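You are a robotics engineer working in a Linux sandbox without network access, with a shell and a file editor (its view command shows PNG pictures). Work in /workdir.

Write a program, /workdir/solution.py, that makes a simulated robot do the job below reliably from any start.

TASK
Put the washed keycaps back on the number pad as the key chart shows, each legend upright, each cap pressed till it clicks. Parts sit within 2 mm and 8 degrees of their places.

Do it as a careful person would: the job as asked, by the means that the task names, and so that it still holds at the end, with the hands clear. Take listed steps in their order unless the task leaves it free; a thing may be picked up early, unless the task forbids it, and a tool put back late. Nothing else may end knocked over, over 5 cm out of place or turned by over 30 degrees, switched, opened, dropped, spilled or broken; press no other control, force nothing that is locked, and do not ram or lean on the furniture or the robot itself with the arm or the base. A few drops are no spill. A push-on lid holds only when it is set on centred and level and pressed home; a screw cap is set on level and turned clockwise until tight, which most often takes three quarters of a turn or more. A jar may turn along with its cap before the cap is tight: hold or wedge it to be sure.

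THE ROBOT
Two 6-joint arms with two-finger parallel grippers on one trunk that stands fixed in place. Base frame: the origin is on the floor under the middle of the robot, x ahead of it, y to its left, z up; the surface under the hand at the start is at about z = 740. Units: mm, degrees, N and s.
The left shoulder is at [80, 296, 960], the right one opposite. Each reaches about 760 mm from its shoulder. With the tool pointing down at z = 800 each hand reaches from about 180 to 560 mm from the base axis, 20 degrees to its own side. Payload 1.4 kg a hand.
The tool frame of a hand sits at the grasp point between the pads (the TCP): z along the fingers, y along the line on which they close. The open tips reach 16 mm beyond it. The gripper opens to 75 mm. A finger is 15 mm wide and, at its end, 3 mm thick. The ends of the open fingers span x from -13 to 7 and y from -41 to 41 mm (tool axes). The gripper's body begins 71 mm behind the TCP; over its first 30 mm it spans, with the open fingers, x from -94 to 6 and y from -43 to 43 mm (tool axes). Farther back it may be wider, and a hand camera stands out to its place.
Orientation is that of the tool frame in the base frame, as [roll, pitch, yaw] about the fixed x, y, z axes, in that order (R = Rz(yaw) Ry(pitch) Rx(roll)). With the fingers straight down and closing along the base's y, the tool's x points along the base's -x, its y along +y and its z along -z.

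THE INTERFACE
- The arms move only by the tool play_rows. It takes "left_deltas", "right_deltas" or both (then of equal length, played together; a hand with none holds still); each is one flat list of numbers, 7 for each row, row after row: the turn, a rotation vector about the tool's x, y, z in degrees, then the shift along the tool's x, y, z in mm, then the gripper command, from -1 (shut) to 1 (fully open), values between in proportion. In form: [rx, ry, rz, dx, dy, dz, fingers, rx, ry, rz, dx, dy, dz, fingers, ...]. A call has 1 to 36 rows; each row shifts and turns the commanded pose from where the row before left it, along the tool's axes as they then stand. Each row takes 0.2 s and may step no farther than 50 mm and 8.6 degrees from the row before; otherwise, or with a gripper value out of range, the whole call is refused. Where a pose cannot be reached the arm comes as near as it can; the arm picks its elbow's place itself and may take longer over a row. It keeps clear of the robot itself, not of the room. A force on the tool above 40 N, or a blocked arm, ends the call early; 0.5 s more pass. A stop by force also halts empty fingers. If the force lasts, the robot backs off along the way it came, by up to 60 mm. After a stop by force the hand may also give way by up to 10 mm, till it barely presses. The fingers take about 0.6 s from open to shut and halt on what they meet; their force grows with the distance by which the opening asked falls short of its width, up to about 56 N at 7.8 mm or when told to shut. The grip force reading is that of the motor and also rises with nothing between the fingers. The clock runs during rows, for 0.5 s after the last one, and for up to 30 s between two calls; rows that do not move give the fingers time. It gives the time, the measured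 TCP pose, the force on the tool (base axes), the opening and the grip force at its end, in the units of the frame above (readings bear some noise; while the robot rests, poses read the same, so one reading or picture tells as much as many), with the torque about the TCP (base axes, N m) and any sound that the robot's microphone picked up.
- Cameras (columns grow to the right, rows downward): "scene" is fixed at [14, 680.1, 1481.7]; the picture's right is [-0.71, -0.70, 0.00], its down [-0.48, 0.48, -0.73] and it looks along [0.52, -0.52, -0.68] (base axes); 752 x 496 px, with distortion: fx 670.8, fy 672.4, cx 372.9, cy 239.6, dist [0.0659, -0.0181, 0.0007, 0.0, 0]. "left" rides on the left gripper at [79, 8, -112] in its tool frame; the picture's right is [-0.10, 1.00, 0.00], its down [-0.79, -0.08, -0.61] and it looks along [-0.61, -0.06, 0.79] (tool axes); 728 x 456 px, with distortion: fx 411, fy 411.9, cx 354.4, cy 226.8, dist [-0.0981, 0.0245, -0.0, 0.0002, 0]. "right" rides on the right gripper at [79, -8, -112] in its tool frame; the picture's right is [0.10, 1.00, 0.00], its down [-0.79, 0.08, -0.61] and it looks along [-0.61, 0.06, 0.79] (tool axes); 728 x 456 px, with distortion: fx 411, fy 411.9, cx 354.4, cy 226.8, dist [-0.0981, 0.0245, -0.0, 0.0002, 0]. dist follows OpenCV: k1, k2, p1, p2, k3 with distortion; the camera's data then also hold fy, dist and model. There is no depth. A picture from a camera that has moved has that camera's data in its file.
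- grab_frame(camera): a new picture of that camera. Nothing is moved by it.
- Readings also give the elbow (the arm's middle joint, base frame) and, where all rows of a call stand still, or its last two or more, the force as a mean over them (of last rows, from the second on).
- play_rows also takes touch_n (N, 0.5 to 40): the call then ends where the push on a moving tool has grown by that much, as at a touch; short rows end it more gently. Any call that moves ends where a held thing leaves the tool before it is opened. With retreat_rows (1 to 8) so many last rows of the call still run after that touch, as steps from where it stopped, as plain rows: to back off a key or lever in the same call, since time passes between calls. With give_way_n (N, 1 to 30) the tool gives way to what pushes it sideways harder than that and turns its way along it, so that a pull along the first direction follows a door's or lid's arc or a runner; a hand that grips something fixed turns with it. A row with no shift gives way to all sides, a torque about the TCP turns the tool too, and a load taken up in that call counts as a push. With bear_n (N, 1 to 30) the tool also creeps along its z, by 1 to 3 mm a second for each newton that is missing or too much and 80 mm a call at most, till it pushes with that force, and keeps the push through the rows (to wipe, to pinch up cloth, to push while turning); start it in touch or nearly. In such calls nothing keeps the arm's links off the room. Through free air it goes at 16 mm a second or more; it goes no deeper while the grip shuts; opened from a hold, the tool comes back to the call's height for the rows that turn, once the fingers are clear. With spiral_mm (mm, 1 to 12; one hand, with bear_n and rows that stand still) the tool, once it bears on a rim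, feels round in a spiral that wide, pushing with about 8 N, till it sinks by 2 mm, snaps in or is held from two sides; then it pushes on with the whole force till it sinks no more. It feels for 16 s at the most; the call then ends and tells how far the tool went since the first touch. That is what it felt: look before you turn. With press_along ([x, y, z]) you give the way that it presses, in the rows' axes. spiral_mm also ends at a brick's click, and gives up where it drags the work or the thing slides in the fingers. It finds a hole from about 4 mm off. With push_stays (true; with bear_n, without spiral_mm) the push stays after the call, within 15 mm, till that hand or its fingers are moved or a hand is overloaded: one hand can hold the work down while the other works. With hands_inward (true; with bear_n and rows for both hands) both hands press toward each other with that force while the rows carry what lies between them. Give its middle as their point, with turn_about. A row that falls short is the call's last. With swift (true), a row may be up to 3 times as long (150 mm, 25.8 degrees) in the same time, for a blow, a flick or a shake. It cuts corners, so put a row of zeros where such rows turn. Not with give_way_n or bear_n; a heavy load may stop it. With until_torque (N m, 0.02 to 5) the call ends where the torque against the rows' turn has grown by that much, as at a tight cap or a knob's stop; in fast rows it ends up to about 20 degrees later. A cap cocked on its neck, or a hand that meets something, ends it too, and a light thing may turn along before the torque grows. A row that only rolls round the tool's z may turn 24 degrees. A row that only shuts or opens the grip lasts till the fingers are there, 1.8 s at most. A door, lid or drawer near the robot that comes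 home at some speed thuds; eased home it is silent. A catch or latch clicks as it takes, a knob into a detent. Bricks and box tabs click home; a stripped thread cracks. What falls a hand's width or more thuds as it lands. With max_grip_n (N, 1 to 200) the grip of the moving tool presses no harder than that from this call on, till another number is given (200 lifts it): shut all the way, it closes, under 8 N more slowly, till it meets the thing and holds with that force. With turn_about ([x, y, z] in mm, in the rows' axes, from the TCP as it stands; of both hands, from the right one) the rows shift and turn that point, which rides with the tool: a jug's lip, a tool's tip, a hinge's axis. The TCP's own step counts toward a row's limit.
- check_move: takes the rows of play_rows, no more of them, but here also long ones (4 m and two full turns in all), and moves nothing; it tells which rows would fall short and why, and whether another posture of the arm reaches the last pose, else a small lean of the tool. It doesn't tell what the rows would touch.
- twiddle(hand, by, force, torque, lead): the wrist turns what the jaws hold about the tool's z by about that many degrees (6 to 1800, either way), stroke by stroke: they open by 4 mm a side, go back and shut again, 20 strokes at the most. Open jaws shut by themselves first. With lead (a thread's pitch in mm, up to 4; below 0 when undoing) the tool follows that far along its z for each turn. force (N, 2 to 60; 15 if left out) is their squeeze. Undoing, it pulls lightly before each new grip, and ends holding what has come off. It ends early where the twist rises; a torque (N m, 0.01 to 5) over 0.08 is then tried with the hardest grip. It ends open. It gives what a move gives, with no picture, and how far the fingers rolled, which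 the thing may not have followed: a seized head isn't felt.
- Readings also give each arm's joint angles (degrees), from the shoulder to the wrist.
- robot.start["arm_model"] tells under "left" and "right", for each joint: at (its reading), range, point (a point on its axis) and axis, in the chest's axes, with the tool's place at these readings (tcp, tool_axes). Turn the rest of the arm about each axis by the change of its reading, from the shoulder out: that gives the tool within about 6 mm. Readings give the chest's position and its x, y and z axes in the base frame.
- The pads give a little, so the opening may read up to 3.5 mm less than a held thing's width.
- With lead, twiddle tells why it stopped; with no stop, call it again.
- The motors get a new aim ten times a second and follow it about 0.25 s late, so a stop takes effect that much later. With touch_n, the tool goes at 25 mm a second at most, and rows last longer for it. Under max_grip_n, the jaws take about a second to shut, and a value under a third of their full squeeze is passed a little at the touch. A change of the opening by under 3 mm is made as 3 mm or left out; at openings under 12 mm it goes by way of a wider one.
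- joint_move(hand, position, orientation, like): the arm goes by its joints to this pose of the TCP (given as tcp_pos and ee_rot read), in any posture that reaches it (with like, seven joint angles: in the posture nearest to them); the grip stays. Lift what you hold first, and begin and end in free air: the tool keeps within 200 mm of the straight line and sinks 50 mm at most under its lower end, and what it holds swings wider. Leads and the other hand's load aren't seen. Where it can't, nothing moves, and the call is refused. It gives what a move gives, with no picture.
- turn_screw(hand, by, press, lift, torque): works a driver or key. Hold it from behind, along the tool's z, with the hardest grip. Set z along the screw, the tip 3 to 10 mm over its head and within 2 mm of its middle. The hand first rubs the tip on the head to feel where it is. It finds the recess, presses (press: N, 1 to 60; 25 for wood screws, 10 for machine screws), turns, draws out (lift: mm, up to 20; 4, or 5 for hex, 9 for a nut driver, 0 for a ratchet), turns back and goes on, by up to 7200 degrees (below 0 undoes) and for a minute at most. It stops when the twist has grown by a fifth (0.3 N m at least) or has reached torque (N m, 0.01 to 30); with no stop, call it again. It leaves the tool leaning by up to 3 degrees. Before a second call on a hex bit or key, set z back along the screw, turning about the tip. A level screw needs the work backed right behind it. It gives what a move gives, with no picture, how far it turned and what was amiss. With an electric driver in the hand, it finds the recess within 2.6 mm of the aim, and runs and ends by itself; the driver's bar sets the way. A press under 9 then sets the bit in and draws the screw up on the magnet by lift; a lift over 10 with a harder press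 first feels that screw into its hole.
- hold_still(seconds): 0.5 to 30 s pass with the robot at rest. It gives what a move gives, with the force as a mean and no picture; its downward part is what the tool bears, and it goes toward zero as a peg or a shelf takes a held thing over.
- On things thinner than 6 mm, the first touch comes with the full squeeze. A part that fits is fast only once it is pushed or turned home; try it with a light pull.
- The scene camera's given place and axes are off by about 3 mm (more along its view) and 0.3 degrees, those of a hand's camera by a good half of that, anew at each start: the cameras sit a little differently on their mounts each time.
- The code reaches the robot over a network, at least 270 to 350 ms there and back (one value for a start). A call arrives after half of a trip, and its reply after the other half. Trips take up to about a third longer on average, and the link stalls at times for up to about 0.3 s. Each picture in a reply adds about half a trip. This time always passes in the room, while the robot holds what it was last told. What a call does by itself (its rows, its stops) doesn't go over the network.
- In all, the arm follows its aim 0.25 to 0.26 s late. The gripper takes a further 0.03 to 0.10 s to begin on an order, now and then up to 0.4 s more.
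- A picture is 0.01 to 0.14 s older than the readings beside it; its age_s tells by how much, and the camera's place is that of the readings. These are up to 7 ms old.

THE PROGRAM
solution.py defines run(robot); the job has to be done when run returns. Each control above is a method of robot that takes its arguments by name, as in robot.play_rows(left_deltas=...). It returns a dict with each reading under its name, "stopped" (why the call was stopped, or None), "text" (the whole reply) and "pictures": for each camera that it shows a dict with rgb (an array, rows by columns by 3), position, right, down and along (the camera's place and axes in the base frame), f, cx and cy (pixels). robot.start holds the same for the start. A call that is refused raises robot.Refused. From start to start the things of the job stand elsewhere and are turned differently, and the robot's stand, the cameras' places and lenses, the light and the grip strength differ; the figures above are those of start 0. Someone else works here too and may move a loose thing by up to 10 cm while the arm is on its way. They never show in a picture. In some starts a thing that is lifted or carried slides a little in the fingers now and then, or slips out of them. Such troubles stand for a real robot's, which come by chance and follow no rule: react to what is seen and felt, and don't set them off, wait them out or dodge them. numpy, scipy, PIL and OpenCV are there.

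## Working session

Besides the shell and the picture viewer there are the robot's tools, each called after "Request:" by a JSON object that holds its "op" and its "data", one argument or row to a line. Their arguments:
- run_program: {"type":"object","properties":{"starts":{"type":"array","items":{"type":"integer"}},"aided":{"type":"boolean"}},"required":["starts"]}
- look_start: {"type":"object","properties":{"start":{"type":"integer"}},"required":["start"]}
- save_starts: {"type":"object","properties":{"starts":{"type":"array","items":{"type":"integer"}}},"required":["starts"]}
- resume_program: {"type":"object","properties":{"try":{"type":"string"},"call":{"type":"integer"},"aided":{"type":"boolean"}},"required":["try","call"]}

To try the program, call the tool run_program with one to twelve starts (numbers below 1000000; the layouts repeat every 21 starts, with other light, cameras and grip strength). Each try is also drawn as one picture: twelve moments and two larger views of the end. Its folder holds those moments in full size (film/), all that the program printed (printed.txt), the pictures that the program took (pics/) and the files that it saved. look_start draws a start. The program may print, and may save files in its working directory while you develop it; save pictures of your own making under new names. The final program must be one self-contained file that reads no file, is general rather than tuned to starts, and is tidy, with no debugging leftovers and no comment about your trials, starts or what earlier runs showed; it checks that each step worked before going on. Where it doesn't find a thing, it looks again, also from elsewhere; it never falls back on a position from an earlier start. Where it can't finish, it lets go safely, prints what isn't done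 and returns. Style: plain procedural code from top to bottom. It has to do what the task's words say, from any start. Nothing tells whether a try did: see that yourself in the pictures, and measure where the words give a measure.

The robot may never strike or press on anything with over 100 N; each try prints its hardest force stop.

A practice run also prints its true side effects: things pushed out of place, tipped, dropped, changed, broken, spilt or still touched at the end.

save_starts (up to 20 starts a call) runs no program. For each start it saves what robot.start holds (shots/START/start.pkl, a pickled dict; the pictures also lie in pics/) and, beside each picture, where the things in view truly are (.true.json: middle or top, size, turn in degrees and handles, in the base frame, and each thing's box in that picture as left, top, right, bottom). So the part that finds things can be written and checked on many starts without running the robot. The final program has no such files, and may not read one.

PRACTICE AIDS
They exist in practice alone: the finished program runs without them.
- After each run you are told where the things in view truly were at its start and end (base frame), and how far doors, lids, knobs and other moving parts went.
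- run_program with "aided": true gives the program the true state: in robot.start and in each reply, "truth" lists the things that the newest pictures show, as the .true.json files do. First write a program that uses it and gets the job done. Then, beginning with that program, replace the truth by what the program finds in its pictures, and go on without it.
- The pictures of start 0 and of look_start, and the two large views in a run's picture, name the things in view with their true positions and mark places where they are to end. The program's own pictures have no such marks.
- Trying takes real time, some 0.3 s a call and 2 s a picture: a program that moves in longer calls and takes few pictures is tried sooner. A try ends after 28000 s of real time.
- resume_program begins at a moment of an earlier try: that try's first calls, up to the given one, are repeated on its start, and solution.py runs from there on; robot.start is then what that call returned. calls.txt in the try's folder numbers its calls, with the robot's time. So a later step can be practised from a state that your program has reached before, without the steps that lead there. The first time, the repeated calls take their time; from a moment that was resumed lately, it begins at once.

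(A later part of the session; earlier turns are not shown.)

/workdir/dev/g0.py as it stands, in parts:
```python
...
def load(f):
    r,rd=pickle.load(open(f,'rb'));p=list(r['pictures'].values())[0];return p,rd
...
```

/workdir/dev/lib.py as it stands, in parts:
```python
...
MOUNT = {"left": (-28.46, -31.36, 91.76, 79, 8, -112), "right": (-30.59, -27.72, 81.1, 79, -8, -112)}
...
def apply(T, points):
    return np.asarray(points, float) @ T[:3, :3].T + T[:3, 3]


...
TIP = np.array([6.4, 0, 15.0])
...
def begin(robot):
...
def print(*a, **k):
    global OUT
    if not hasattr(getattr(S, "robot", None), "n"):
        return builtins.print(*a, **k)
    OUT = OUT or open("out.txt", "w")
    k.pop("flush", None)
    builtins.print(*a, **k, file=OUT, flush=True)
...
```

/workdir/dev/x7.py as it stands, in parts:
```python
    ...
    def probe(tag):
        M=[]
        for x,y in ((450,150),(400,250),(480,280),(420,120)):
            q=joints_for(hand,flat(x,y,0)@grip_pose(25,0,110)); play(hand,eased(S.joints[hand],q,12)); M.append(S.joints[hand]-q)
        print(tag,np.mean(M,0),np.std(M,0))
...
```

```bash
cd /workdir && head -c 1500 runs/024_start5/out.txt; cat > dev/k2.py <<'E'
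import sys; sys.path.insert(0,'dev')
from off import *
import re
st,out=pickle.load(open('runs/024_start5/probe.pkl','rb'));begin(NS(start=st))
for hand,h,tilt,yaw,y,Ts,text in out:
    m=re.findall(r"row (\d+)[^\n;]*?body",text)
    if not m: continue
    i=int(m[0])-1
    T=Ts[i]; cam=apply(T,MOUNT[hand][3:]); wr=apply(T,(-44,0,-166))
    print(hand[0],h,tilt,yaw,y,'row',i,'x %.0f'%apply(T,TIP)[0],'cam',cam.round(),'wrist',wr.round())
E
python3 dev/k2.py | head -90
```

```text
left hand would fall short: row 1, 2, 3, 32, 33, 34, 35 (row 1: the arm can't take that pose from this posture; short by 13.0 mm and 2.0 degrees; no clear posture reaches the last pose from here; it does with the tool turned by [-15.0, 26.0, 0.0] degrees about the base axes)
left hand would fall short: row 32, 33, 34, 35 (row 32: the arm would meet the robot's body; short by 5.0 mm and 0.0 degrees; no clear posture reaches the last pose from here; it does with the tool turned by [-15.0, 26.0, 0.0] degrees about the base axes)
l 9 0 -60 0 row 31 x 214 cam [185.  67. 876.] wrist [239. -44. 930.]
l 9 0 -60 60 row 31 x 214 cam [185. 127. 876.] wrist [239.  16. 930.]
l 9 0 -60 120 row 31 x 214 cam [185. 187. 876.] wrist [239.  76. 930.]
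l 9 0 -60 180 row 31 x 214 cam [185. 247. 876.] wrist [239. 136. 930.]
l 9 0 -60 260 row 31 x 214 cam [185. 327. 876.] wrist [239. 216. 930.]
l 9 0 60 0 row 31 x 214 cam [171. -59. 876.] wrist [239.  44. 930.]
l 9 0 60 60 row 31 x 214 cam [171.   1. 876.] wrist [239. 104. 930.]
l 9 0 60 120 row 31 x 214 cam [171.  61. 876.] wrist [239. 164. 930.]
l 9 0 60 180 row 31 x 214 cam [171. 121. 876.] wrist [239. 224. 930.]
l 9 0 60 260 row 31 x 214 cam [171. 201. 876.] wrist [239. 304. 930.]
l 9 14 -60 -60 row 30 x 220 cam [176.  32. 855.] wrist [223. -64. 937.]
l 9 14 -60 0 row 30 x 220 cam [176.  92. 855.] wrist [223.  -4. 937.]
l 9 14 -60 60 row 30 x 220 cam [176. 152. 855.] wrist [223.  56. 937.]
l 9 14 -60 120 row 30 x 220 cam [176. 212. 855.] wrist [223. 116. 937.]
l 9 14 -60 180 row 30 x 220 cam [176. 272. 855.] wrist [223. 176. 937.]
l 9 14 -60 260 row 30 x 220 cam [176. 352. 855.] wrist [223. 256. 937.]
l 9 14 -30 -60 row 23 x 262 cam [178.  -2. 855.] wrist [266. -63. 937.]
l 9 14 -30 0 row 23 x 262 cam [178.  58. 855.] wrist [266.  -3. 937.]
l 9 14 -30 60 row 23 x 262 cam [178. 118. 855.] wrist [266.  57. 937.]
l 9 14 -30 120 row 23 x 262 cam [178. 178. 855.] wrist [266. 117. 937.]
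l 9 14 -30 180 row 23 x 262 cam [178. 238. 855.] wrist [266. 177. 937.]
l 9 14 -30 260 row 23 x 262 cam [178. 318. 855.] wrist [266. 257. 937.]
l 9 14 0 -60 row 20 x 280 cam [179. -52. 855.] wrist [285. -60. 937.]
l 9 14 0 0 row 20 x 280 cam [179.   8. 855.] wrist [285.   0. 937.]
l 9 14 0 60 row 20 x 280 cam [179.  68. 855.] wrist [285.  60. 937.]
l 9 14 0 120 row 20 x 280 cam [179. 128. 855.] wrist [285. 120. 937.]
l 9 14 0 180 row 20 x 280 cam [179. 188. 855.] wrist [285. 180. 937.]
l 9 14 0 260 row 20 x 280 cam [179. 268. 855.] wrist [285. 260. 937.]
l 9 14 30 -60 row 22 x 268 cam [ 176. -104.  855.] wrist [272. -57. 937.]
l 9 14 30 0 row 22 x 268 cam [176. -44. 855.] wrist [272.   3. 937.]
l 9 14 30 60 row 22 x 268 cam [176.  16. 855.] wrist [272.  63. 937.]
l 9 14 30 120 row 22 x 268 cam [176.  76. 855.] wrist [272. 123. 937.]
l 9 14 30 180 row 22 x 268 cam [176. 136. 855.] wrist [272. 183. 937.]
l 9 14 30 260 row 22 x 268 cam [176. 216. 855.] wrist [272. 263. 937.]
l 9 14 60 60 row 27 x 238 cam [180. -24. 855.] wrist [241.  64. 937.]
l 9 14 60 120 row 27 x 238 cam [180.  36. 855.] wrist [241. 124. 937.]
l 9 14 60 180 row 27 x 238 cam [180.  96. 855.] wrist [241. 184. 937.]
l 9 14 60 260 row 27 x 238 cam [180. 176. 855.] wrist [241. 264. 937.]
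l 9 28 -60 -60 row 28 x 232 cam [177.  51. 827.] wrist [212. -25. 932.]
l 9 28 -60 0 row 28 x 232 cam [177. 111. 827.] wrist [212.  35. 932.]
l 9 28 -60 60 row 28 x 232 cam [177. 171. 827.] wrist [212.  95. 932.]
l 9 28 -60 120 row 28 x 232 cam [177. 231. 827.] wrist [212. 155. 932.]
l 9 28 -60 180 row 28 x 232 cam [177. 291. 827.] wrist [212. 215. 932.]
l 9 28 -60 260 row 28 x 232 cam [177. 371. 827.] wrist [212. 295. 932.]
l 9 28 -30 -60 row 19 x 286 cam [183.   9. 827.] wrist [251. -40. 932.]
l 9 28 -30 0 row 19 x 286 cam [183.  69. 827.] wrist [251.  20. 932.]
l 9 28 -30 60 row 19 x 286 cam [183. 129. 827.] wrist [251.  80. 932.]
l 9 28 -30 120 row 19 x 286 cam [183. 189. 827.] wrist [251. 140. 932.]
l 9 28 -30 180 row 19 x 286 cam [183. 249. 827.] wrist [251. 200. 932.]
l 9 28 -30 260 row 19 x 286 cam [183. 329. 827.] wrist [251. 280. 932.]
l 9 28 0 -60 row 15 x 310 cam [186. -52. 827.] wrist [270. -60. 932.]
l 9 28 0 0 row 15 x 310 cam [186.   8. 827.] wrist [270.   0. 932.]
l 9 28 0 60 row 15 x 310 cam [186.  68. 827.] wrist [270.  60. 932.]
l 9 28 0 120 row 15 x 310 cam [186. 128. 827.] wrist [270. 120. 932.]
l 9 28 0 180 row 15 x 310 cam [186. 188. 827.] wrist [270. 180. 932.]
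l 9 28 0 260 row 15 x 310 cam [186. 268. 827.] wrist [270. 260. 932.]
l 9 28 30 -60 row 17 x 298 cam [ 187. -115.  827.] wrist [263. -80. 932.]
l 9 28 30 0 row 17 x 298 cam [187. -55. 827.] wrist [263. -20. 932.]
l 9 28 30 60 row 18 x 292 cam [181.   5. 827.] wrist [257.  40. 932.]
l 9 28 30 120 row 18 x 292 cam [181.  65. 827.] wrist [257. 100. 932.]
l 9 28 30 180 row 17 x 298 cam [187. 125. 827.] wrist [263. 160. 932.]
l 9 28 30 260 row 17 x 298 cam [187. 205. 827.] wrist [263. 240. 932.]
l 9 28 60 120 row 25 x 250 cam [181.  17. 827.] wrist [230.  85. 932.]
l 9 28 60 180 row 25 x 250 cam [181.  77. 827.] wrist [230. 145. 932.]
l 9 28 60 260 row 25 x 250 cam [181. 157. 827.] wrist [230. 225. 932.]
l 9 42 -60 -60 row 27 x 238 cam [175.  64. 795.] wrist [196.  12. 917.]
l 9 42 -60 0 row 27 x 238 cam [175. 124. 795.] wrist [196.  72. 917.]
l 9 42 -60 60 row 27 x 238 cam [175. 184. 795.] wrist [196. 132. 917.]
l 9 42 -60 120 row 27 x 238 cam [175. 244. 795.] wrist [196. 192. 917.]
l 9 42 -60 180 row 27 x 238 cam [175. 304. 795.] wrist [196. 252. 917.]
l 9 42 -60 260 row 27 x 238 cam [175. 384. 795.] wrist [196. 332. 917.]
l 9 42 -30 -60 row 17 x 298 cam [182.  16. 795.] wrist [226. -18. 917.]
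l 9 42 -30 0 row 17 x 298 cam [182.  76. 795.] wrist [226.  42. 917.]
l 9 42 -30 60 row 17 x 298 cam [182. 136. 795.] wrist [226. 102. 917.]
l 9 42 -30 120 row 17 x 298 cam [182. 196. 795.] wrist [226. 162. 917.]
l 9 42 -30 180 row 17 x 298 cam [182. 256. 795.] wrist [226. 222. 917.]
l 9 42 -30 260 row 17 x 298 cam [182. 336. 795.] wrist [226. 302. 917.]
l 9 42 0 -60 row 13 x 322 cam [183. -52. 795.] wrist [238. -60. 917.]
l 9 42 0 0 row 13 x 322 cam [183.   8. 795.] wrist [238.   0. 917.]
l 9 42 0 60 row 13 x 322 cam [183.  68. 795.] wrist [238.  60. 917.]
l 9 42 0 120 row 13 x 322 cam [183. 128. 795.] wrist [238. 120. 917.]
l 9 42 0 180 row 13 x 322 cam [183. 188. 795.] wrist [238. 180. 917.]
l 9 42 0 260 row 13 x 322 cam [183. 268. 795.] wrist [238. 260. 917.]
l 9 42 30 -60 row 15 x 310 cam [ 186. -123.  795.] wrist [ 238. -102.  917.]
l 9 42 30 0 row 15 x 310 cam [186. -63. 795.] wrist [238. -42. 917.]
l 9 42 30 60 row 15 x 310 cam [186.  -3. 795.] wrist [238.  18. 917.]
l 9 42 30 120 row 15 x 310 cam [186.  57. 795.] wrist [238.  78. 917.]
l 9 42 30 180 row 15 x 310 cam [186. 117. 795.] wrist [238. 138. 917.]
l 9 42 30 260 row 15 x 310 cam [186. 197. 795.] wrist [238. 218. 917.]
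l 9 42 60 180 row 24 x 256 cam [180.  64. 795.] wrist [214. 108. 917.]Exception ignored on flushing sys.stdout:
BrokenPipeError: [Errno 32] Broken pipe
```

```bash
cd /workdir && grep -v "EXPLORE\|no cap or\|checkpoint\|miss\|reach" runs/023_start2/out.txt | awk '/^CAP 9/{c++} c>=1' | sed -n '14,60p' | cut -c1-230
```

```text
  at cap [2.18 0.88 7.89] twist -0.8 lift 0.9
   #274 t 637 l  9 rows p [410.7, 68.8, 769.9] aim-q [-0.13 -0.19  0.07  0.13 -0.26 -0.24] F [0.4, 0.3, 1.2] w 34.8 0.1 
   #275 t 639 l  9 rows p [410.4, 69.5, 769.0] aim-q [ 0.05 -0.32  0.07  0.04  0.05 -0.09] F [-0.4, -0.4, -1.0] w 34.8 0.0 
   #276 t 642 l  9 rows p [411.1, 68.8, 771.0] aim-q [-0.03  0.03 -0.07  0.25 -0.06 -0.14] F [0.5, -0.1, 0.4] w 34.8 0.1 
      pad 0.69 481 shown 0.9 [-0.1  -0.05  0.03  0.05 -0.63  0.14]
  at cap [-0.18  0.37  9.89] twist 0.3 lift 0.8
   #278 t 645 l  1 rows p [410.9, 68.5, 771.1] aim-q [-0.07  0.04 -0.06  0.21 -0.04 -0.09] F [0.4, -0.3, 0.1] w 13.3 22.3 
  GRIP h 9.9 excess -0.4 22.3
      held (0.7310899, array([ 0.  , -0.25])) w 13.3
   #280 t 648 l  8 rows p [413.2, 68.0, 795.3] aim-q [ 0.09  0.2  -0.01  0.52 -0.01 -0.  ] F [1.6, -0.8, 0.6] w 13.3 23.2 
   #281 t 653 l 21 rows p [539.4, 39.2, 817.8] aim-q [-0.03  0.53 -0.9   0.53 -0.15  0.2 ] F [-8.0, 5.1, -0.4] w 13.0 22.9 
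      went [-0.85  0.81  0.64] [ 0.03 -0.53  0.9  -0.53  0.15 -0.2 ]
      held (0.8017706, array([0.25, 0.  ])) w 13.0
      pad 0.86 784 shown 0.8 [-0.16  0.12  0.03  0.04  0.17 -0.71]
   #283 t 657 l  8 rows p [542.2, 37.7, 809.0] aim-q [ 0.01  0.09  0.23  0.13  0.12 -0.07] F [0.8, 0.8, 0.1] w 13.0 22.9 
   #284 t 658 l  4 rows p [540.5, 39.1, 808.7] aim-q [ 0.05  0.11 -0.17  0.11  0.02 -0.05] F [0.5, 1.1, -0.5] w 13.0 23.2 
      held (0.8020898, array([0.25, 0.  ])) w 13.0
      pad 0.87 850 shown 0.8 [-0.05  0.08  0.11  0.39  0.31  0.74]
  off seat [ 0.01 -0.16  0.02 -0.52 -0.24 16.07] F [0.5, 1.1, -0.5] [([544.0, 40.0, 785.0], -89.0, 0, [779.0, 791.0])]
   #286 t 662 l 11 rows p [542.5, 38.2, 792.8] aim-q [-0.01  2.52 -0.14 -0.99 -0.09 -0.01] F [-3.4, 1.3, 5.2] w 13.3 22.1 
      held (0.8057067, array([0.5, 0. ])) w 13.3
      pad 0.86 926 shown 0.8 [-0.02  0.14  0.04 -0.34 -0.03 -1.48]
  off seat [ 0.08 -0.25  0.06  1.7  -0.97  1.8 ] F [-3.4, 1.3, 5.2] [([546.0, 39.0, 771.0], -89.0, 1, [764.0, 777.0])]
   #288 t 665 l  5 rows p [551.6, 36.9, 785.8] aim-q [-0.02  4.42  3.04 -3.99 -1.16  0.25] F [0.0, -1.1, 16.0] w 12.8 22.2 
   #289 t 667 l  5 rows p [560.4, 38.2, 779.9] aim-q [0. 0. 0. 0. 0. 0.] F [-2.8, 0.6, 1.6] w 2.9 28.3 ['stopped in row 4 (left hand): the held thing left the tool; the commanded pose is now the measured one']
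   DROPPED 9 [([551.0, 40.0, 768.0], -91.0, 60, [757.0, 779.0])]
   LOSE 9 [559.12  39.37 777.19]
   #290 t 673 l  1 rows p [560.9, 38.6, 780.2] aim-q [ 0.05  0.05 -0.06  0.11 -0.02  0.07] F [-1.4, 1.7, 1.6] w 13.9 0.0 
  NOT SEATED
   #291 t 674 l  3 rows p [560.8, 38.8, 780.1] aim-q [ 0.01  0.04 -0.1   0.07  0.01  0.01] F [-2.6, 1.9, 0.4] w 13.9 0.1 
   #292 t 677 l  8 rows p [558.0, 38.2, 782.4] aim-q [-0.15 -2.21 -0.66  2.03  0.1  -0.17] F [10.4, -5.1, -2.7] w 14.2 0.0 
   #294 t 682 l 12 rows p [499.6, 102.3, 846.5] aim-q [ 0.12 -2.78 -1.06  0.87  0.4  -0.15] F [-2.5, 0.9, -7.9] w 14.2 0.1 
      went [ -5.78   2.18 -27.17] [-0.12  2.78  1.06 -0.87 -0.4   0.15]
      pad 0.16 115 shown 0.9 [ 1.06 -0.59  0.25 12.26  0.36  9.75]
      search 0.19 164 [  7.85   0.93  -8.27 489.51 114.53 737.42]
   #296 t 687 l 10 rows p [503.4, 99.7, 845.8] aim-q [-0.02 -2.73 -1.09 -0.65  0.26 -0.01] F [3.1, -2.2, -7.8] w 14.2 0.0 
      went [-12.59   4.37 -29.28] [ 0.02  2.73  1.09  0.65 -0.26  0.01]
      search 0.22 184 [  2.41  -3.64 -28.37 510.31  94.9  740.48]
   #298 t 693 l 14 rows p [410.4, 76.3, 853.2] aim-q [ 0.07 -1.65 -0.74  3.39  0.32 -0.13] F [0.7, -0.5, -6.7] w 14.5 0.1 
      went [  6.34  -4.45 -17.09] [-0.07  1.65  0.74 -3.39 -0.32  0.13]
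      search 0.32 129 [  4.64  -0.41  10.85 678.55 192.36 740.62]
   #300 t 698 l 13 rows p [472.0, 39.0, 848.4] aim-q [ 0.   -2.53 -0.89 -0.77  0.16 -0.1 ] F [2.7, -2.5, -5.9] w 14.5 0.0 
      went [-10.71   5.9  -26.64] [-0.    2.53  0.89  0.77 -0.16  0.1 ]
      search 0.21 175 [ -2.22  -0.63 -34.83 485.36  46.19 741.98]
   #302 t 704 l 14 rows p [375.5, 28.6, 852.9] aim-q [ 0.07 -1.8  -0.57  3.31  0.37 -0.23] F [-0.7, 0.3, -5.8] w 15.1 0.0 
      went [  5.64  -5.64 -17.43] [-0.07  1.8   0.57 -3.31 -0.37  0.23]
      search 0.36 104 [-10.95  -4.86  -9.83 693.44 113.17 737.38]
```

```bash
cd /workdir && cat > dev/s3.py <<'E'
import sys,re
for d in sys.argv[1:]:
    out=[];ex=0
    for l in open(d+'/out.txt'):
        if l.startswith('EXPLORE'): ex+=1;continue
        t=None
        if l.startswith('CAP'):
            m=re.search(r'\(\[(.*?)\], (\S+), (\S+),',l); t='\n%s %s'%(l.split()[1],(m.group(1).replace('.0','').replace(' ','')+'/t'+m.group(3)) if m else '')
        elif 'hover' in l: t='hv(%s,%s,%s)'%(l.split()[2][0],l.split()[3],l.split()[4])
        elif 'GRIP h' in l: t='G%s%+.1f'%(l.split()[2],float(l.split()[4]))
        elif 'at cap' in l: t='a'
        elif 'REFIT' in l: t='R'+('+' if 'True' in l else '-')
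        elif 'set down' in l: t='DOWN'
        elif 'off seat' in l: t='o'
        elif 'NOT SEATED' in l: t='NOT'
        elif 'SEATED' in l: t='OK' if 'True' in l else 'OK?'
        elif 'DROPPED' in l: t='DROPPED'
        elif 'LOSE' in l: t='lose'
        elif 'SURPRISE' in l: t='!'
        elif 'search' in l: t='search'
        elif 'stopped' in l: t='STOP'
        elif 'out of reach' in l: t='SHORT'
        if t:
            if ex: out.append('E%d'%ex);ex=0
            out.append(t)
    s=' '.join(out)
    s=re.sub(r'( \S+)\1{2,}',lambda m:'%s*%d'%(m.group(1),len(m.group(0))//len(m.group(1))),s)
    print('==',d,s)
E
python3 dev/s3.py runs/023_start{1,8} | cut -c1-200
```

```text
== runs/023_start1 search E8 
- 539,288,746/t0 hv(l,270,28) a G9.1+0.9 R- a G9.2+0.3 o o OK 
* 357,375,746/t0 hv(l,0,20) a a G7.7+1.7 DOWN 
* 450,239,746/t0 hv(l,270,28) a G10.1+0.3 o o OK 
/ 438,302,746/t0 hv(l,270,28) a G9.4+1.4 R+ a G9.2+0.9 R- a G8.8+0.9 R+ o o OK 
Num 363,133,746/t0 hv(l,0,28) a*4 G8.6+0.6 a a G8.7+0.6 o o OK 
+ 454,-62,746/t0 hv(l,180,28) a G10.0+0.3 o o OK 
9 594,-207,746/t0 hv(r,0,20) a G6.7+0.9 DOWN 
9 484,-26,746/t0 hv(l,270,28) a G9.2+0.3 o o OK 
8 558,226,746/t0 hv(l,270,28) lose a*3 G9.6-0.0 R- a G9.3-0.0 R- a G9.4-0.0 R- a G9.1-0.0 R- DOWN 
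8 453,210,746/t0 hv(l,270,28) a G9.3-0.0 o*3 OK 
7 336,74,746/t0 hv(l,180,20) a G6.7+0.9 DOWN 
7 420,91,746/t0 hv(l,90,28) a G10.4-0.3 o o OK 
6 501,267,746/t0 hv(l,270,28) a G10.0-0.0 o o OK 
5 639,-176,746/t0 hv(r,0,35) a G8.6-0.3 DOWN 
5 423,-60,746/t0 hv(l,90,28) a G9.8-0.3 o o OK 
4 552,290,746/t0 hv(l,270,20) a G7.8+0.9 DOWN 
4 479,270,746/t0 hv(l,180,28) a a G10.5-0.5 o o OK 
Enter 514,376,746/t0 hv(l,180,28) a G8.9+0.9 o o OK 
3 441,10,746/t0 hv(l,0,28) a G9.9-0.3 o o NOT o o NOT o o NOT o o NOT o o NOT o o NOT o o NOT DOWN R+ 
3 426,90,746/t0 hv(l,0,28) 
3 426,90,746/t0 hv(l,270,28) a a G9.9-0.3 o o OK 
2 549,-28,746/t0 hv(r,0,36) a*5 G9.7-0.5 o STOP DROPPED lose E24 
1 505,223,746/t0 hv(l,180,24) a G9.0-0.0 o o OK E1 
.  hv(r,270,20) a G7.9+0.6 DOWN R- E1 
.  hv(l,180,28) a G9.6-0.0 R- a G9.8-0.0 R- a G10.0-0.3 R- a G10.1-0.3 R- a G10.1-0.3 R- a G10.2-0.3 R- DOWN R- E1 
.  hv(l,180,28) a a G9.2-0.0 R- a G9.7-0.0 R- a G9.7-0.0 R- a G9.9-0.3 R- a G10.0-0.3 R- DOWN R- E1 
.  hv(l,180,28) a G9.9-0.3 R- a G9.8-0.3 R- a G10.2-0.3 R- a G9.5-0.0 R- a G9.5-0.0 R- a G9.5-0.0 R- DOWN R- E1 
.  hv(l,180,28) a G10.4-0.3 R- a G10.5-0.3 R- a G9.4-0.0 R- a G9.3-0.3 R- a G9.9-0.3 R- a G10.1-0.3 R- DOWN R- E1 
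.  hv(l,180,28) a G10.1-0.3 R- a G10.5-0.5 R- a G9.5-0.0 R- a G9.5-0.0 R- a G9.7-0.0 R- a G10.0-0.3 R- DOWN R- E1 
.  hv(l,180,28) a G10.1-0.3 R- a G10.3-0.5 R- a G10.3-0.5 R- a G10.7-0.5 R- a G9.2-0.0 R- a G9.5-0.0 R- DOWN R- E1 
.  hv(l,180,28) a G10.7-0.3 R- a G9.2+0.3 R- a G8.8-0.0 R- a G10.8-0.5 R- a G9.2+0.3 R- a G8.8+0.3 R- DOWN R- E2 
0 523,-145,746/t0 hv(r,0,36) a G9.1-0.3 R- o DOWN E2 
0 438,151,746/t0 hv(l,0,28) STOP a G8.9+0.0 o o OK
== runs/023_start8 search E7 
- 529,-158,746/t0 hv(r,0,20) a G8.6+0.7 DOWN 
- 452,-1,746/t0 hv(l,180,28) a G9.8+0.5 o o STOP DROPPED lose NOT E23 
* 457,258,746/t0 hv(l,270,28) a G10.1+0.1 o o OK E2 
/ 428,114,746/t0 hv(l,270,28) a G10.1+0.5 R- a G10.5+0.2 o o STOP DROPPED lose NOT E9 
Num 582,-72,746/t0 hv(r,0,28) lose E11 
Num 670,-75,746/t0 hv(r,0,45) E2 
Num 670,-75,746/t0 hv(r,0,45) E2 
Num 670,-75,746/t0 hv(r,0,45) a E2 
Num 670,-75,746/t0 hv(r,0,45) E2 
Num 670,-75,746/t0 hv(r,0,45) E2 
Num 670,-75,746/t0 hv(r,0,45) a a G9.4+1.1 DOWN R- E2 
Num 482,29,746/t0 hv(l,270,28) a G10.3+0.1 o o OK E2 
+  hv(l,180,36) a a G9.7+0.5 R- a G10.0+0.5 R- a G9.6+0.4 o o STOP NOT R- o DOWN R- E2 
+ 404,214,746/t0 hv(l,0,28) a a G9.5+0.5 o o OK E2 
9 336,161,746/t0 hv(l,180,24) a G9.9-0.4 R- a G10.0-0.4 R- a G10.1-0.4 R- a G10.0-0.5 R- a G10.1-0.5 R- a G10.3-0.4 R- DOWN 
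- 579,112,762/t180 hv(l,90,28) lose E7 
9 418,152,746/t0 hv(l,180,28) a*7 E2 
9 418,152,746/t0 hv(l,180,28) a a G9.5-0.2 R- DOWN E2 
9 420,150,746/t0 hv(l,0,28) E2 
9 420,150,746/t0 hv(l,270,28) a a G10.0-0.4 R- DOWN R- E2 
9 482,240,746/t0 hv(l,0,28) E2 
9 482,240,746/t0 hv(l,0,28) a G9.2-0.2 R- a G9.4-0.2 R- a G9.7-0.4 R- DOWN R- E2 
9 482,240,746/t0 hv(l,0,28) E3 
8 625,409,746/t0 hv(l,0,28) a G9.7-0.5 R- DOWN E3 
8 421,153,746/t0 hv(l,0,28) E3 
8 421,153,746/t0 hv(l,270,28) a a G9.8-0.4 R- DOWN E3 
8 423,152,746/t0 hv(l,0,28) E3 
8 423,152,746/t0 hv(l,270,28) a G8.8+0.2 R- DOWN E3 
8 422,152,746/t0 hv(l,0,28) E3 
8 422,152,746/t0 hv(l,270,28) a a G9.2-0.2 R- DOWN E3 
8 423,152,746/t0 hv(l,0,28) E4 
7 436,63,746/t0 hv(r,270,20) a*7 E4 
7 436,63,746/t0 hv(r,270,20) a G8.1+0.5 DOWN E4 
7 423,61,746/t0 hv(l,90,28) lose E11 
7 423,61,746/t0 hv(l,270,28) E4 
7 423,61,746/t0 hv(l,270,28) a G10.1-0.7 R- E4 
7 423,60,746/t0 hv(l,270,28) E4 
7 423,60,746/t0 hv(l,270,28) E4 
7 423,60,746/t0 hv(l,270,28) E5 
6 523,304,746/t0 hv(l,90,28) a G9.2-0.0 R- a a G9.1-0.0 R- DOWN E5 
6 485,59,746/t0 hv(l,0,28) lose E10 
6 485,59,746/t0 hv(l,270,28) a a G10.5-0.7 R- DOWN E1 lose E11 
6 481,60,746/t0 hv(l,0,28) E5 
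6 481,60,746/t0 hv(l,270,28) a G8.8-0.0 R- DOWN E5 
6 481,56,746/t0 hv(l,0,28) E5 
6 481,56,746/t0 hv(l,270,28) a G9.8-0.4 R- DOWN E5 
6 482,59,746/t0 hv(l,0,28) E1 
/ 575,159,764/t102 hv(l,270,32) lose E13 
5 500,-43,746/t0 hv(l,270,28) a G7.1+1.0 DOWN R+ E6 
5 483,2,746/t0 hv(l,180,28) lose E13 
5 483,2,746/t0 hv(l,270,28) E6 
5 483,2,746/t0 hv(l,270,28) E6 
5 483,2,746/t0 hv(l,270,28) lose E12 
5  hv(l,270,28) E6 
5 483,2,746/t0 hv(l,270,28) lose E12 
5  hv(l,270,28) E7 
4 365,313,746/t0 hv(l,270,20) a G7.3+1.0 DOWN E7 
4 390,300,746/t0 hv(l,180,28) lose E13 
4 390,300,746/t0 hv(l,270,28) lose E12 
4 390,300,746/t0 hv(l,270,28) lose E12 
4 390,300,746/t0 hv(l,270,28) lose E12 
4 390,300,746/t0 hv(l,270,28) lose E12 
4 390,300,746/t0 hv(l,270,28) lose E12 
4 390,300,746/t0 hv(l,270,28) lose E13 
Enter 526,358,746/t0 hv(l,270,20) a G8.6+1.0 DOWN E8 
Enter 482,299,746/t0 hv(l,180,28)
```

```bash
cd /workdir && cat dev/sh.py; grep -n "^CAP 9\|^CAP 4\|^CAP 8" runs/023_start8/out.txt | head -20 | cut -c1-60; awk '/^CAP 9/{c++} c==1' runs/023_start8/out.txt | grep "held\|REFIT\|GRIP\| 1 rows" | head -12 | cut -c1-200;  awk '/^CAP 4/{c++} c==2' runs/023_start8/out.txt | head -12 | cut -c1-200
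```

```text
from off import *
# sh.py rundir cols scale x0,y0,x1,y1 idx...
st,log=pickle.load(open(sys.argv[1]+'/log.pkl','rb'));cols=int(sys.argv[2]);sc=float(sys.argv[3]);box=[int(v) for v in sys.argv[4].split(',')];ims=[]
for a in sys.argv[5:]:
    raw=a.endswith('r');a=a.rstrip('r')
    d=[x for x in log if x['call']==int(a[1:])][0] if a[0]=='c' else log[int(a)]
    p=dict(d['pic'])
    if raw:p.pop('marks',None)
    im=marks(p,sc,box,.75);cv2.putText(im,'%s c%d %s'%(a,d['call'],d['tag']),(3,14),0,.45,(255,255,255));ims.append(im)
while len(ims)%cols:ims.append(ims[0]*0)
cv2.imwrite('dev/v.png',vcat([hcat(ims[i:i+cols]) for i in range(0,len(ims),cols)]))
832:CAP 9 time 773 [([336.0, 161.0, 746.0], 138.0, 0, [740.0
929:CAP 9 time 867 [([418.0, 152.0, 746.0], -110.0, 0, [740.
1118:CAP 9 time 1082 [([418.0, 152.0, 746.0], -110.0, 0, [74
1181:CAP 9 time 1138 [([420.0, 150.0, 746.0], -112.0, 0, [74
1191:CAP 9 time 1140 [([420.0, 150.0, 746.0], -112.0, 0, [74
1240:CAP 9 time 1180 [([482.0, 240.0, 746.0], -93.0, 0, [740
1250:CAP 9 time 1182 [([482.0, 240.0, 746.0], -93.0, 0, [740
1309:CAP 9 time 1229 [([482.0, 240.0, 746.0], -89.0, 0, [740
1321:CAP 8 time 1232 [([625.0, 409.0, 746.0], -60.0, 0, [740
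1355:CAP 8 time 1264 [([421.0, 153.0, 746.0], -111.0, 0, [74
1367:CAP 8 time 1266 [([421.0, 153.0, 746.0], -111.0, 0, [74
1416:CAP 8 time 1307 [([423.0, 152.0, 746.0], -111.0, 0, [74
1428:CAP 8 time 1309 [([423.0, 152.0, 746.0], -111.0, 0, [74
1466:CAP 8 time 1340 [([422.0, 152.0, 746.0], -113.0, 0, [74
1478:CAP 8 time 1344 [([422.0, 152.0, 746.0], -113.0, 0, [74
1535:CAP 8 time 1392 [([423.0, 152.0, 746.0], -112.0, 0, [74
2583:CAP 4 time 2120 [([365.0, 313.0, 746.0], 148.0, 0, [740
2631:CAP 4 time 2159 [([390.0, 300.0, 746.0], -131.0, 0, [74
2679:CAP 4 time 2191 [([390.0, 300.0, 746.0], -131.0, 0, [74
2723:CAP 4 time 2219 [([390.0, 300.0, 746.0], -131.0, 0, [74
   #368 t 793 l  1 rows p [333.7, 166.0, 767.8] aim-q [ 0.04  0.14 -0.03  0.04 -0.02 -0.16] F [1.3, -0.6, 0.6] w 13.3 22.4 ['stops so far: 1, the hardest at 44 N']
  GRIP h 9.9 excess -0.4 22.4
      held (0.63427323, array([-0.25,  0.  ])) w 13.3
      REFIT 0.85 44 [-0.17  0.08 -0.42  0.77  0.3   0.49] tip [-0.8  -0.34  9.13] False (0.6305267, array([-0.25, -0.5 ]))
   #370 t 795 l  1 rows p [333.5, 165.7, 768.0] aim-q [-0.03  0.17 -0.02 -0.01 -0.02 -0.13] F [0.1, -0.7, 0.2] w 35.2 0.1 ['stops so far: 1, the hardest at 44 N']
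   #372 t 798 l  1 rows p [333.6, 165.8, 768.0] aim-q [-0.    0.16 -0.   -0.02 -0.03 -0.1 ] F [0.9, -0.2, 0.0] w 13.3 22.2 ['stops so far: 1, the hardest at 44 N']
  GRIP h 10.0 excess -0.4 22.2
      held (0.63569856, array([-0.25,  0.  ])) w 13.3
      REFIT 0.84 43 [-1.37  0.4  -0.56  0.42  0.06  0.35] tip [-0.71 -0.28  9.3 ] False (0.6087757, array([-0.25, -0.25]))
   #374 t 800 l  1 rows p [333.5, 165.6, 768.0] aim-q [-0.04  0.17 -0.02 -0.   -0.02 -0.15] F [0.2, 0.8, -0.3] w 35.2 0.0 ['stops so far: 1, the hardest at 44 N']
   #376 t 803 l  1 rows p [333.4, 165.7, 768.0] aim-q [-0.03  0.19 -0.05  0.01 -0.02 -0.14] F [-0.1, -0.3, 0.0] w 13.3 22.1 ['stops so far: 1, the hardest at 44 N']
  GRIP h 10.1 excess -0.4 22.1
CAP 4 time 2159 [([390.0, 300.0, 746.0], -131.0, 0, [740.0, 752.0])]
  hover 4 left 180 28 cost 0.4 [390. 300.] yaw 140
   #998 t 2166 l 26 rows p [389.1, 301.8, 800.3] aim-q [-0.06  0.53 -0.13 -0.04 -0.17  0.03] F [-0.9, 0.0, 1.3] w 35.5 0.1 ['stops so far: 1, the hardest at 44 N']
      went [0.4  0.21 2.19] [ 0.06 -0.53  0.13  0.04  0.17 -0.03]
      pad 0.63 137 shown 0.8 [-0.02  0.48 -0.33 -1.55  1.88 -0.68]
   LOSE 4 [390. 300. 740.]
checkpoint 999 wall 2202 cpu 133 {'joint_move': array([17.  , 20.15]), 'play_rows': array([ 672. , 1617.5]), 'grab_frame': array([310.  , 433.56])}
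  no cap or grasp for - [697.03 -31.61]
EXPLORE left [347.24 340.17 867.83] worth 457 caps 19
   #1000 t 2171 l 19 rows p [343.9, 337.9, 865.8] aim-q [-0.13 -0.08 -0.76  0.26  0.12  0.19] F [-2.0, -0.6, -1.8] w 74.5 0.1 ['stops so far: 1, the hardest at 44 N']
      went [-3.16 -1.36 -2.53] [ 0.13  0.08  0.76 -0.26 -0.12 -0.19]
  no cap or grasp for - [697.03 -31.61]
```

```bash
cd /workdir && rm -f dev/v.png; python3 dev/sh.py runs/023_start8 3 2.5 270,90,450,230 c367r c369r c999r c367 c369 c999
```

```text
(no output)
```

View /workdir/dev/v.png

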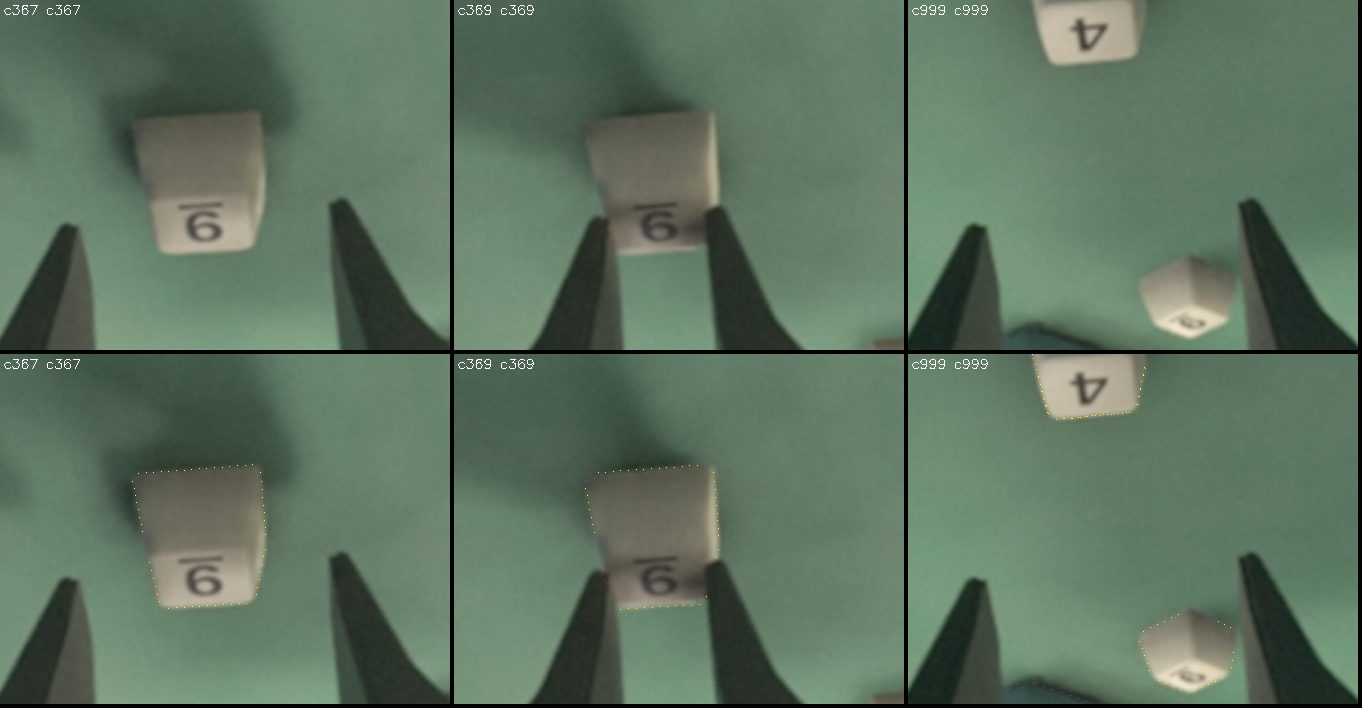

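```bash
cd /workdir && f() { grep -v "EXPLORE\|no cap or\|checkpoint\|   pad\|miss" runs/023_start$1/out.txt | grep -B$2 -A$3 "DROPPED" | cut -c1-210; }; f 1 9 1; echo; f 5 7 1; echo; f 4 4 0; python3 dev/s3.py runs/023_start{4,5,6} | cut -c1-150
```

```text
      reach [ 0.38 -0.13 -0.08  4.42  7.04 -4.89]
   #583 t 1271 r  8 rows p [509.4, 106.3, 809.0] aim-q [-0.01 -0.13  0.66  0.15  0.02 -0.15] F [-1.3, -1.8, 1.1] w 13.2 24.8 
      reach [ 0.14  0.08  0.06  2.12  3.26 -1.37]
   #584 t 1273 r  9 rows p [506.4, 103.0, 803.1] aim-q [ 0.03 -0.08 -0.41  0.06  0.16  0.44] F [1.4, 1.3, 0.1] w 13.2 24.2 
      reach [-0.22  0.37 -0.19 -1.29 -2.04  1.56]
   #585 t 1276 r  9 rows p [508.4, 106.5, 806.2] aim-q [-0.02  1.   -2.19  1.8   0.23 -0.27] F [0.3, 1.2, 0.4] w 12.9 22.3 
      reach [ 0.22  0.17  0.05  0.99  3.37 -0.04]
   #586 t 1278 r  4 rows p [505.2, 102.7, 797.0] aim-q [0. 0. 0. 0. 0. 0.] F [-1.5, -1.0, -0.7] w 0.0 46.1 ['stopped in row 4 (right hand): the held thing left the tool; the commanded pose is now the measured o
      reach [-0.2   0.46 -0.15 -2.6  -2.68  4.53]
   DROPPED 2 [([507.0, 107.0, 771.0], -91.0, 0, [765.0, 778.0])]
   LOSE 2 [500.67 105.08 795.38]

      reach [ 0.01  0.12  0.06  0.12  0.13 -1.09]
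      search 0.52 124 [  2.04  -0.85   1.96 524.5   68.29 738.5 ]
  at cap [ 0.97  0.23 10.46] twist 1.9 lift 0.1
   #895 t 1932 l  1 rows p [604.8, 329.2, 769.9] aim-q [ 0.01  0.19 -0.22  0.15  0.17  0.21] F [-0.8, -0.3, 0.4] w 13.1 17.5 
  GRIP h 10.5 excess -0.6 17.5
      held (0.7105083, array([0.25, 0.  ])) w 13.1
   #897 t 1935 l  8 rows p [600.5, 328.5, 775.1] aim-q [0. 0. 0. 0. 0. 0.] F [0.8, 1.0, -0.5] w 0.0 33.2 ['stopped in row 6 (left hand): the held thing left the tool; the commanded pose is now the measured one'
   DROPPED 6 [([604.0, 329.0, 746.0], -136.0, 0, [740.0, 752.0])]
   LOSE 6 [599.12 330.1  772.35]

      held (0.8455063, array([0.5 , 0.25])) w 13.8
  set down * left [420.   0.] yaw -40
   #236 t 532 l 15 rows p [462.7, 9.1, 806.0] aim-q [0. 0. 0. 0. 0. 0.] F [-0.3, -0.2, 0.4] w 0.0 38.3 ['stopped in row 9 (left hand): the held thing left the tool; the commanded pose is now the measured one']
      went [32.16 -4.85 28.54] [-1.27  0.72 -8.18  5.27  2.92  5.12]
   DROPPED * [([539.0, -11.0, 748.0], 82.0, 102, [738.0, 758.0])]
--
      reach [-0.08 -0.2   0.05 -1.01 -0.6  -0.42]
      held (0.72555333, array([0.75, 0.  ])) w 12.8
  off seat [-0.25 -0.62 -0.05 -0.59  0.05 16.19] F [-3.1, 2.0, -0.2] [([543.0, 40.0, 786.0], -91.0, 3, [779.0, 793.0])]
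   #761 t 1730 l 11 rows p [547.3, 51.9, 781.3] aim-q [0. 0. 0. 0. 0. 0.] F [-0.7, 0.6, -0.5] w 0.6 0.1 ['stopped in row 8 (left hand): the held thing left the tool; the commanded pose is now the measured one']
   DROPPED 9 [([542.0, 40.0, 770.0], -91.0, 0, [764.0, 776.0])]
--
   #947 t 2093 l  8 rows p [565.0, 87.5, 792.3] aim-q [-0.02  0.15 -0.53  0.43 -0.    0.04] F [4.0, -1.9, -0.4] w 12.8 23.6 
      reach [-0.08 -2.53  0.04 18.66 -1.37  1.69]
   #948 t 2096 l 10 rows p [549.8, 88.6, 800.1] aim-q [0. 0. 0. 0. 0. 0.] F [-3.5, 1.7, -0.7] w 0.3 0.1 ['stopped in row 6 (left hand): the held thing left the tool; the commanded pose is now the measured one']
      reach [-0.13 -0.04  0.05  0.14  0.69 -0.66]
   DROPPED 7 [([306.0, 198.0, 748.0], -157.0, 102, [738.0, 758.0])]
== runs/023_start4 search E10 
- 372,-184,746/t0 hv(r,0,36) a G9.3+0.4 R- a a G9.6+0.4 R- a G9.9+0.4 R- a G9.9+0.4 R- a G10.1+0.4 R- DOWN R- 
- 422,-28,746/t0 hv(l,0,36) ! a*7 
- 422,-28,746/t0 hv(r,0,32) a G8.8+0.7 R- a G8.7+0.1 o o NOT o*3 NOT o o OK 
* 535,205,746/t0 hv(l,270,32) 
* 535,205,746/t0 hv(l,270,20) a G7.5+1.7 DOWN R+ 
* 480,203,746/t0 hv(l,180,32) a G9.8+0.1 R+ DOWN STOP DROPPED lose E21 
/ 331,266,746/t0 hv(l,0,32) a*7 E1 
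/ 311,279,746/t0 hv(l,0,32) a*7 E1 
/ 311,279,746/t0 hv(l,0,32) a*7 E1 
/ 311,279,746/t0 hv(l,0,32) a*7 E1 
/ 311,279,746/t0 hv(l,0,32) a a G8.9+0.4 o o OK E2 
+ 318,-90,746/t0 hv(l,180,28) a*3 G9.1+1.0 R+ a a G8.6+1.3 R+ a G8.8+1.0 R- DOWN R+ E2 
+ 394,33,746/t0 hv(l,0,28) a a G10.1+0.4 o*3 OK E2 
9 474,-54,746/t0 hv(r,270,20) a G8.3+0.7 DOWN R- lose E10 
9 452,-60,746/t0 hv(l,90,32) a a G10.9-13.7 a G9.8-0.3 R- E2 
9 451,-62,746/t0 hv(l,90,32) E2 
9 451,-62,746/t0 hv(l,90,32) a a G10.5-0.6 o o NOT R+ o*3 NOT o STOP DROPPED lose NOT E10 
8 421,127,746/t0 hv(l,270,20) a G7.5+0.7 DOWN E3 
8 421,115,746/t0 hv(l,180,28) a G9.6-0.3 o o NOT o*3 NOT o o NOT o o NOT o o NOT o o OK E3 
7 465,153,746/t0 hv(l,270,20) a G8.0+0.7 DOWN E3 
7 452,148,746/t0 hv(l,180,28) a G10.3-0.3 R- a G10.0-0.6 R- a G10.3-0.6 R- a G10.3-0.6 R- a G9.6-0.3 R- a G9.7-0.3 R- DOWN E3 
7 450,149,746/t0 hv(l,180,28) a G10.1-0.3 o o NOT o*3 NOT STOP DROPPED lose E11 
6 515,156,746/t0 hv(l,180,20) a*7 E4 
6 515,156,746/t0 hv(l,180,20) a G7.2+0.7 DOWN E4 
6 483,149,746/t0 hv(l,90,28) a G9.5-0.3 R- a G9.7-0.3 R- a G10.4-0.6 R- a G10.3-0.6 R- a G10.3-0.6 R- a G10.2-0.6 R- DOWN E4 
6 484,148,746/t0 hv(l,90,28) a a G9.6-0.3
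== runs/023_start5 search E5 
- 422,153,746/t0 hv(l,0,20) a G8.4+0.9 DOWN 
- 445,154,746/t0 hv(l,90,28) a G9.1+0.4 o o OK 
* 312,193,746/t0 hv(l,0,20) a a G6.5+1.8 DOWN R+ 
* 420,122,746/t0 hv(l,90,28) a G9.8+0.2 o o OK 
/  hv(l,270,28) 
/ 514,139,746/t0 hv(l,270,28) a G10.1+0.1 o*3 OK 
Num 584,174,746/t0 hv(l,0,20) a a G8.6+0.8 DOWN 
Num 483,150,746/t0 hv(l,90,28) a G10.0-0.3 o*3 NOT o o OK 
+ 519,-232,746/t0 hv(r,0,36) a a G10.5-0.1 o o OK 
9 291,90,746/t0 hv(l,0,28) a*7 
9 291,90,746/t0 hv(l,0,28) a*7 
9 291,90,746/t0 hv(l,0,28) a*7 
9 291,90,746/t0 hv(l,0,28) a*7 
9 291,90,746/t0 hv(l,0,28) a*7 
9 291,90,746/t0 hv(l,0,28) a*7 
9 291,90,746/t0 hv(l,0,28) a*7 
9 291,90,746/t0 hv(l,0,28) a*7 E18 lose E12 
8 456,-49,746/t0 hv(l,0,28) a*3 G9.3+0.1 o o OK E4 
7 492,-179,746/t0 hv(r,0,20) a G7.6+1.1 DOWN R+ E1 
7 482,-58,746/t0 hv(l,0,28) a G8.8+0.2 o*3 OK E1 
6 604,329,746/t0 hv(l,270,28) search search a G10.5-0.6 STOP DROPPED lose search E7 
6 604,329,746/t0 hv(l,270,28) a G9.8-0.4 R- a G9.8-0.4 R- a G10.1-0.6 o o NOT o*3 OK E1 
5 600,-146,746/t0 hv(r,270,36) a G9.4+0.1 R+ DOWN search lose*3 search E3 lose E17 
5 431,89,746/t0 hv(l,0,28) E1 
5 431,89,746/t0 hv(l,0,28) a G9.2-0.1 o o OK E1 
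4 409,29,746/t0 hv(l,0,20) a G7.3+0.9 DOWN R- E1 
4 423,27,746/t0 hv(l,90,28) a G9.6-0.3 o*3 OK E1 
Enter 574,412,746/t0 hv(l,180,28) a G10.2+0.6 o o NOT o
== runs/023_start6 search E4 lose E3 
- 404,18,746/t0 hv(l,270,20) a G8.1+0.8 DOWN 
- 417,29,746/t0 hv(l,180,28) a G9.3+0.4 o o OK 
* 351,299,746/t0 hv(l,270,28) lose a G9.7-0.1 o o STOP DROPPED lose NOT E13 
* 578,136,764/t102 hv(l,270,28) 
* 578,136,764/t102 hv(l,0,28) lose E17 
/ 593,336,746/t0 hv(l,0,20) a*7 E2 
/ 593,336,746/t0 hv(l,0,20) a G8.2+1.0 DOWN R+ E1 
/ 482,241,746/t0 hv(l,90,28) a a G10.2+0.6 o o OK E1 
Num 541,316,746/t0 hv(l,270,28) a G9.9-0.1 o o OK E1 
+ 491,-147,746/t0 hv(r,270,20) a G7.8+1.1 DOWN E1 
+ 449,0,746/t0 hv(l,180,28) a G9.5+0.2 o o OK E1 
9 275,248,746/t0 hv(l,0,20) a G6.8+1.0 DOWN E1 
9 359,210,746/t0 hv(l,90,28) a*7 E1 
9 359,210,746/t0 hv(l,90,28) a*3 G9.0+0.2 R+ a G9.1-0.1 o o OK E1 
8 474,73,746/t0 hv(l,0,28) a G9.5-0.1 o o OK E1 
7 590,-125,746/t0 hv(r,0,28) a G6.7+0.8 DOWN E1 
7 482,31,746/t0 hv(l,180,28) a G8.8+0.2 R- a G9.3-0.1 R- a G9.4-0.1 R- a G9.7-0.3 R- a G9.5-0.3 R- a G9.3-0.3 R- DOWN E1 
7 484,32,746/t0 hv(l,180,28) a G9.5-0.1 o o OK E1 
6 625,62,746/t0 hv(r,0,48) a G8.8+0.4 R- DOWN R- E1 
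6 424,154,746/t0 hv(l,0,28) E1 
6 424,154,746/t0 hv(l,0,28) a a G9.2-0.1 o o OK E1 
5 502,-45,746/t0 hv(l,270,28) a a G9.9-0.3 o o OK E1 
4 401,100,746/t0 hv(l,180,28) lose E8 
4 401,100,746/t0 hv(l,180,28) lose E7 
4 401,100,746/t0 hv(l,180,28) lose E7 
4 401,100,746/t0 hv(l,180,28) lose E7 
4 401,100,746/t0 hv(l,180,28) lose E7 
4 401,100,746/t0 hv(l,180,28) a G10.5-0.5 R+ o o NOT o R- o NOT STOP DROPPED lose E8 
Enter 500,492,746/t0 hv(l,270,20) a G8.0+1.1 DOWN E2 
Enter 479,421,746/t0 hv(l,0,28) a G10.2+0.2 o*3 OK E2 
3 421,204,746/t0 hv(l,270,20) a G7.5+0.6 DOWN E2 
3 423,182,746/t0 hv(l,180,28) a G9.8-0.3 o o OK E2 
2 420,316,746/t0 hv(l,0,20) a G6.8+0.8 DOWN E2 
2 480,243,746/t0 hv(l,90,28) a a G9.4-0.3 o o OK E2 
1 611,-14,746/t0 hv(r,0,41) lose a a G8.9-0.1 DOWN E9 
1 482,38,746/t0 hv(l,0,28) a G9.5-0.1 o o OK E2 
.  hv(r,0,20) a a G7.4+1.0 DOWN R- E2 
.  hv(l,180,28) E2 
.  hv(l,180,28) a a G10.3-13.7 a STOP G10.2-13.7 a a G10.4-0.7 R- a G9.3-0.1 R- DOWN R- E2 
.  hv(l,180,28) a G9.0+0.2 R- a G10.6-0.5 R- a G9.9-0.3 R- a a G9.7-0.1 R- a G9.2-0.1 R- DOWN R- E2 
.  hv(l,180,28) a G9.7-0.1 R- a G9.9-0.3 R- a G9.8-0.3 R- a G9.7-0.3 R- a G9.7-0.3 R- a G9.8-0.3 R- DOWN R- E2 
.  hv(l,180,28) a G10.5-0.3 R- a G10.0-0.3 R- a a G10.8-0.5 R- a G9.3-0.1 R- a G9.4-0.3 R- DOWN R- E2 
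.  hv(l,180,28) a G9.9-0.3
```

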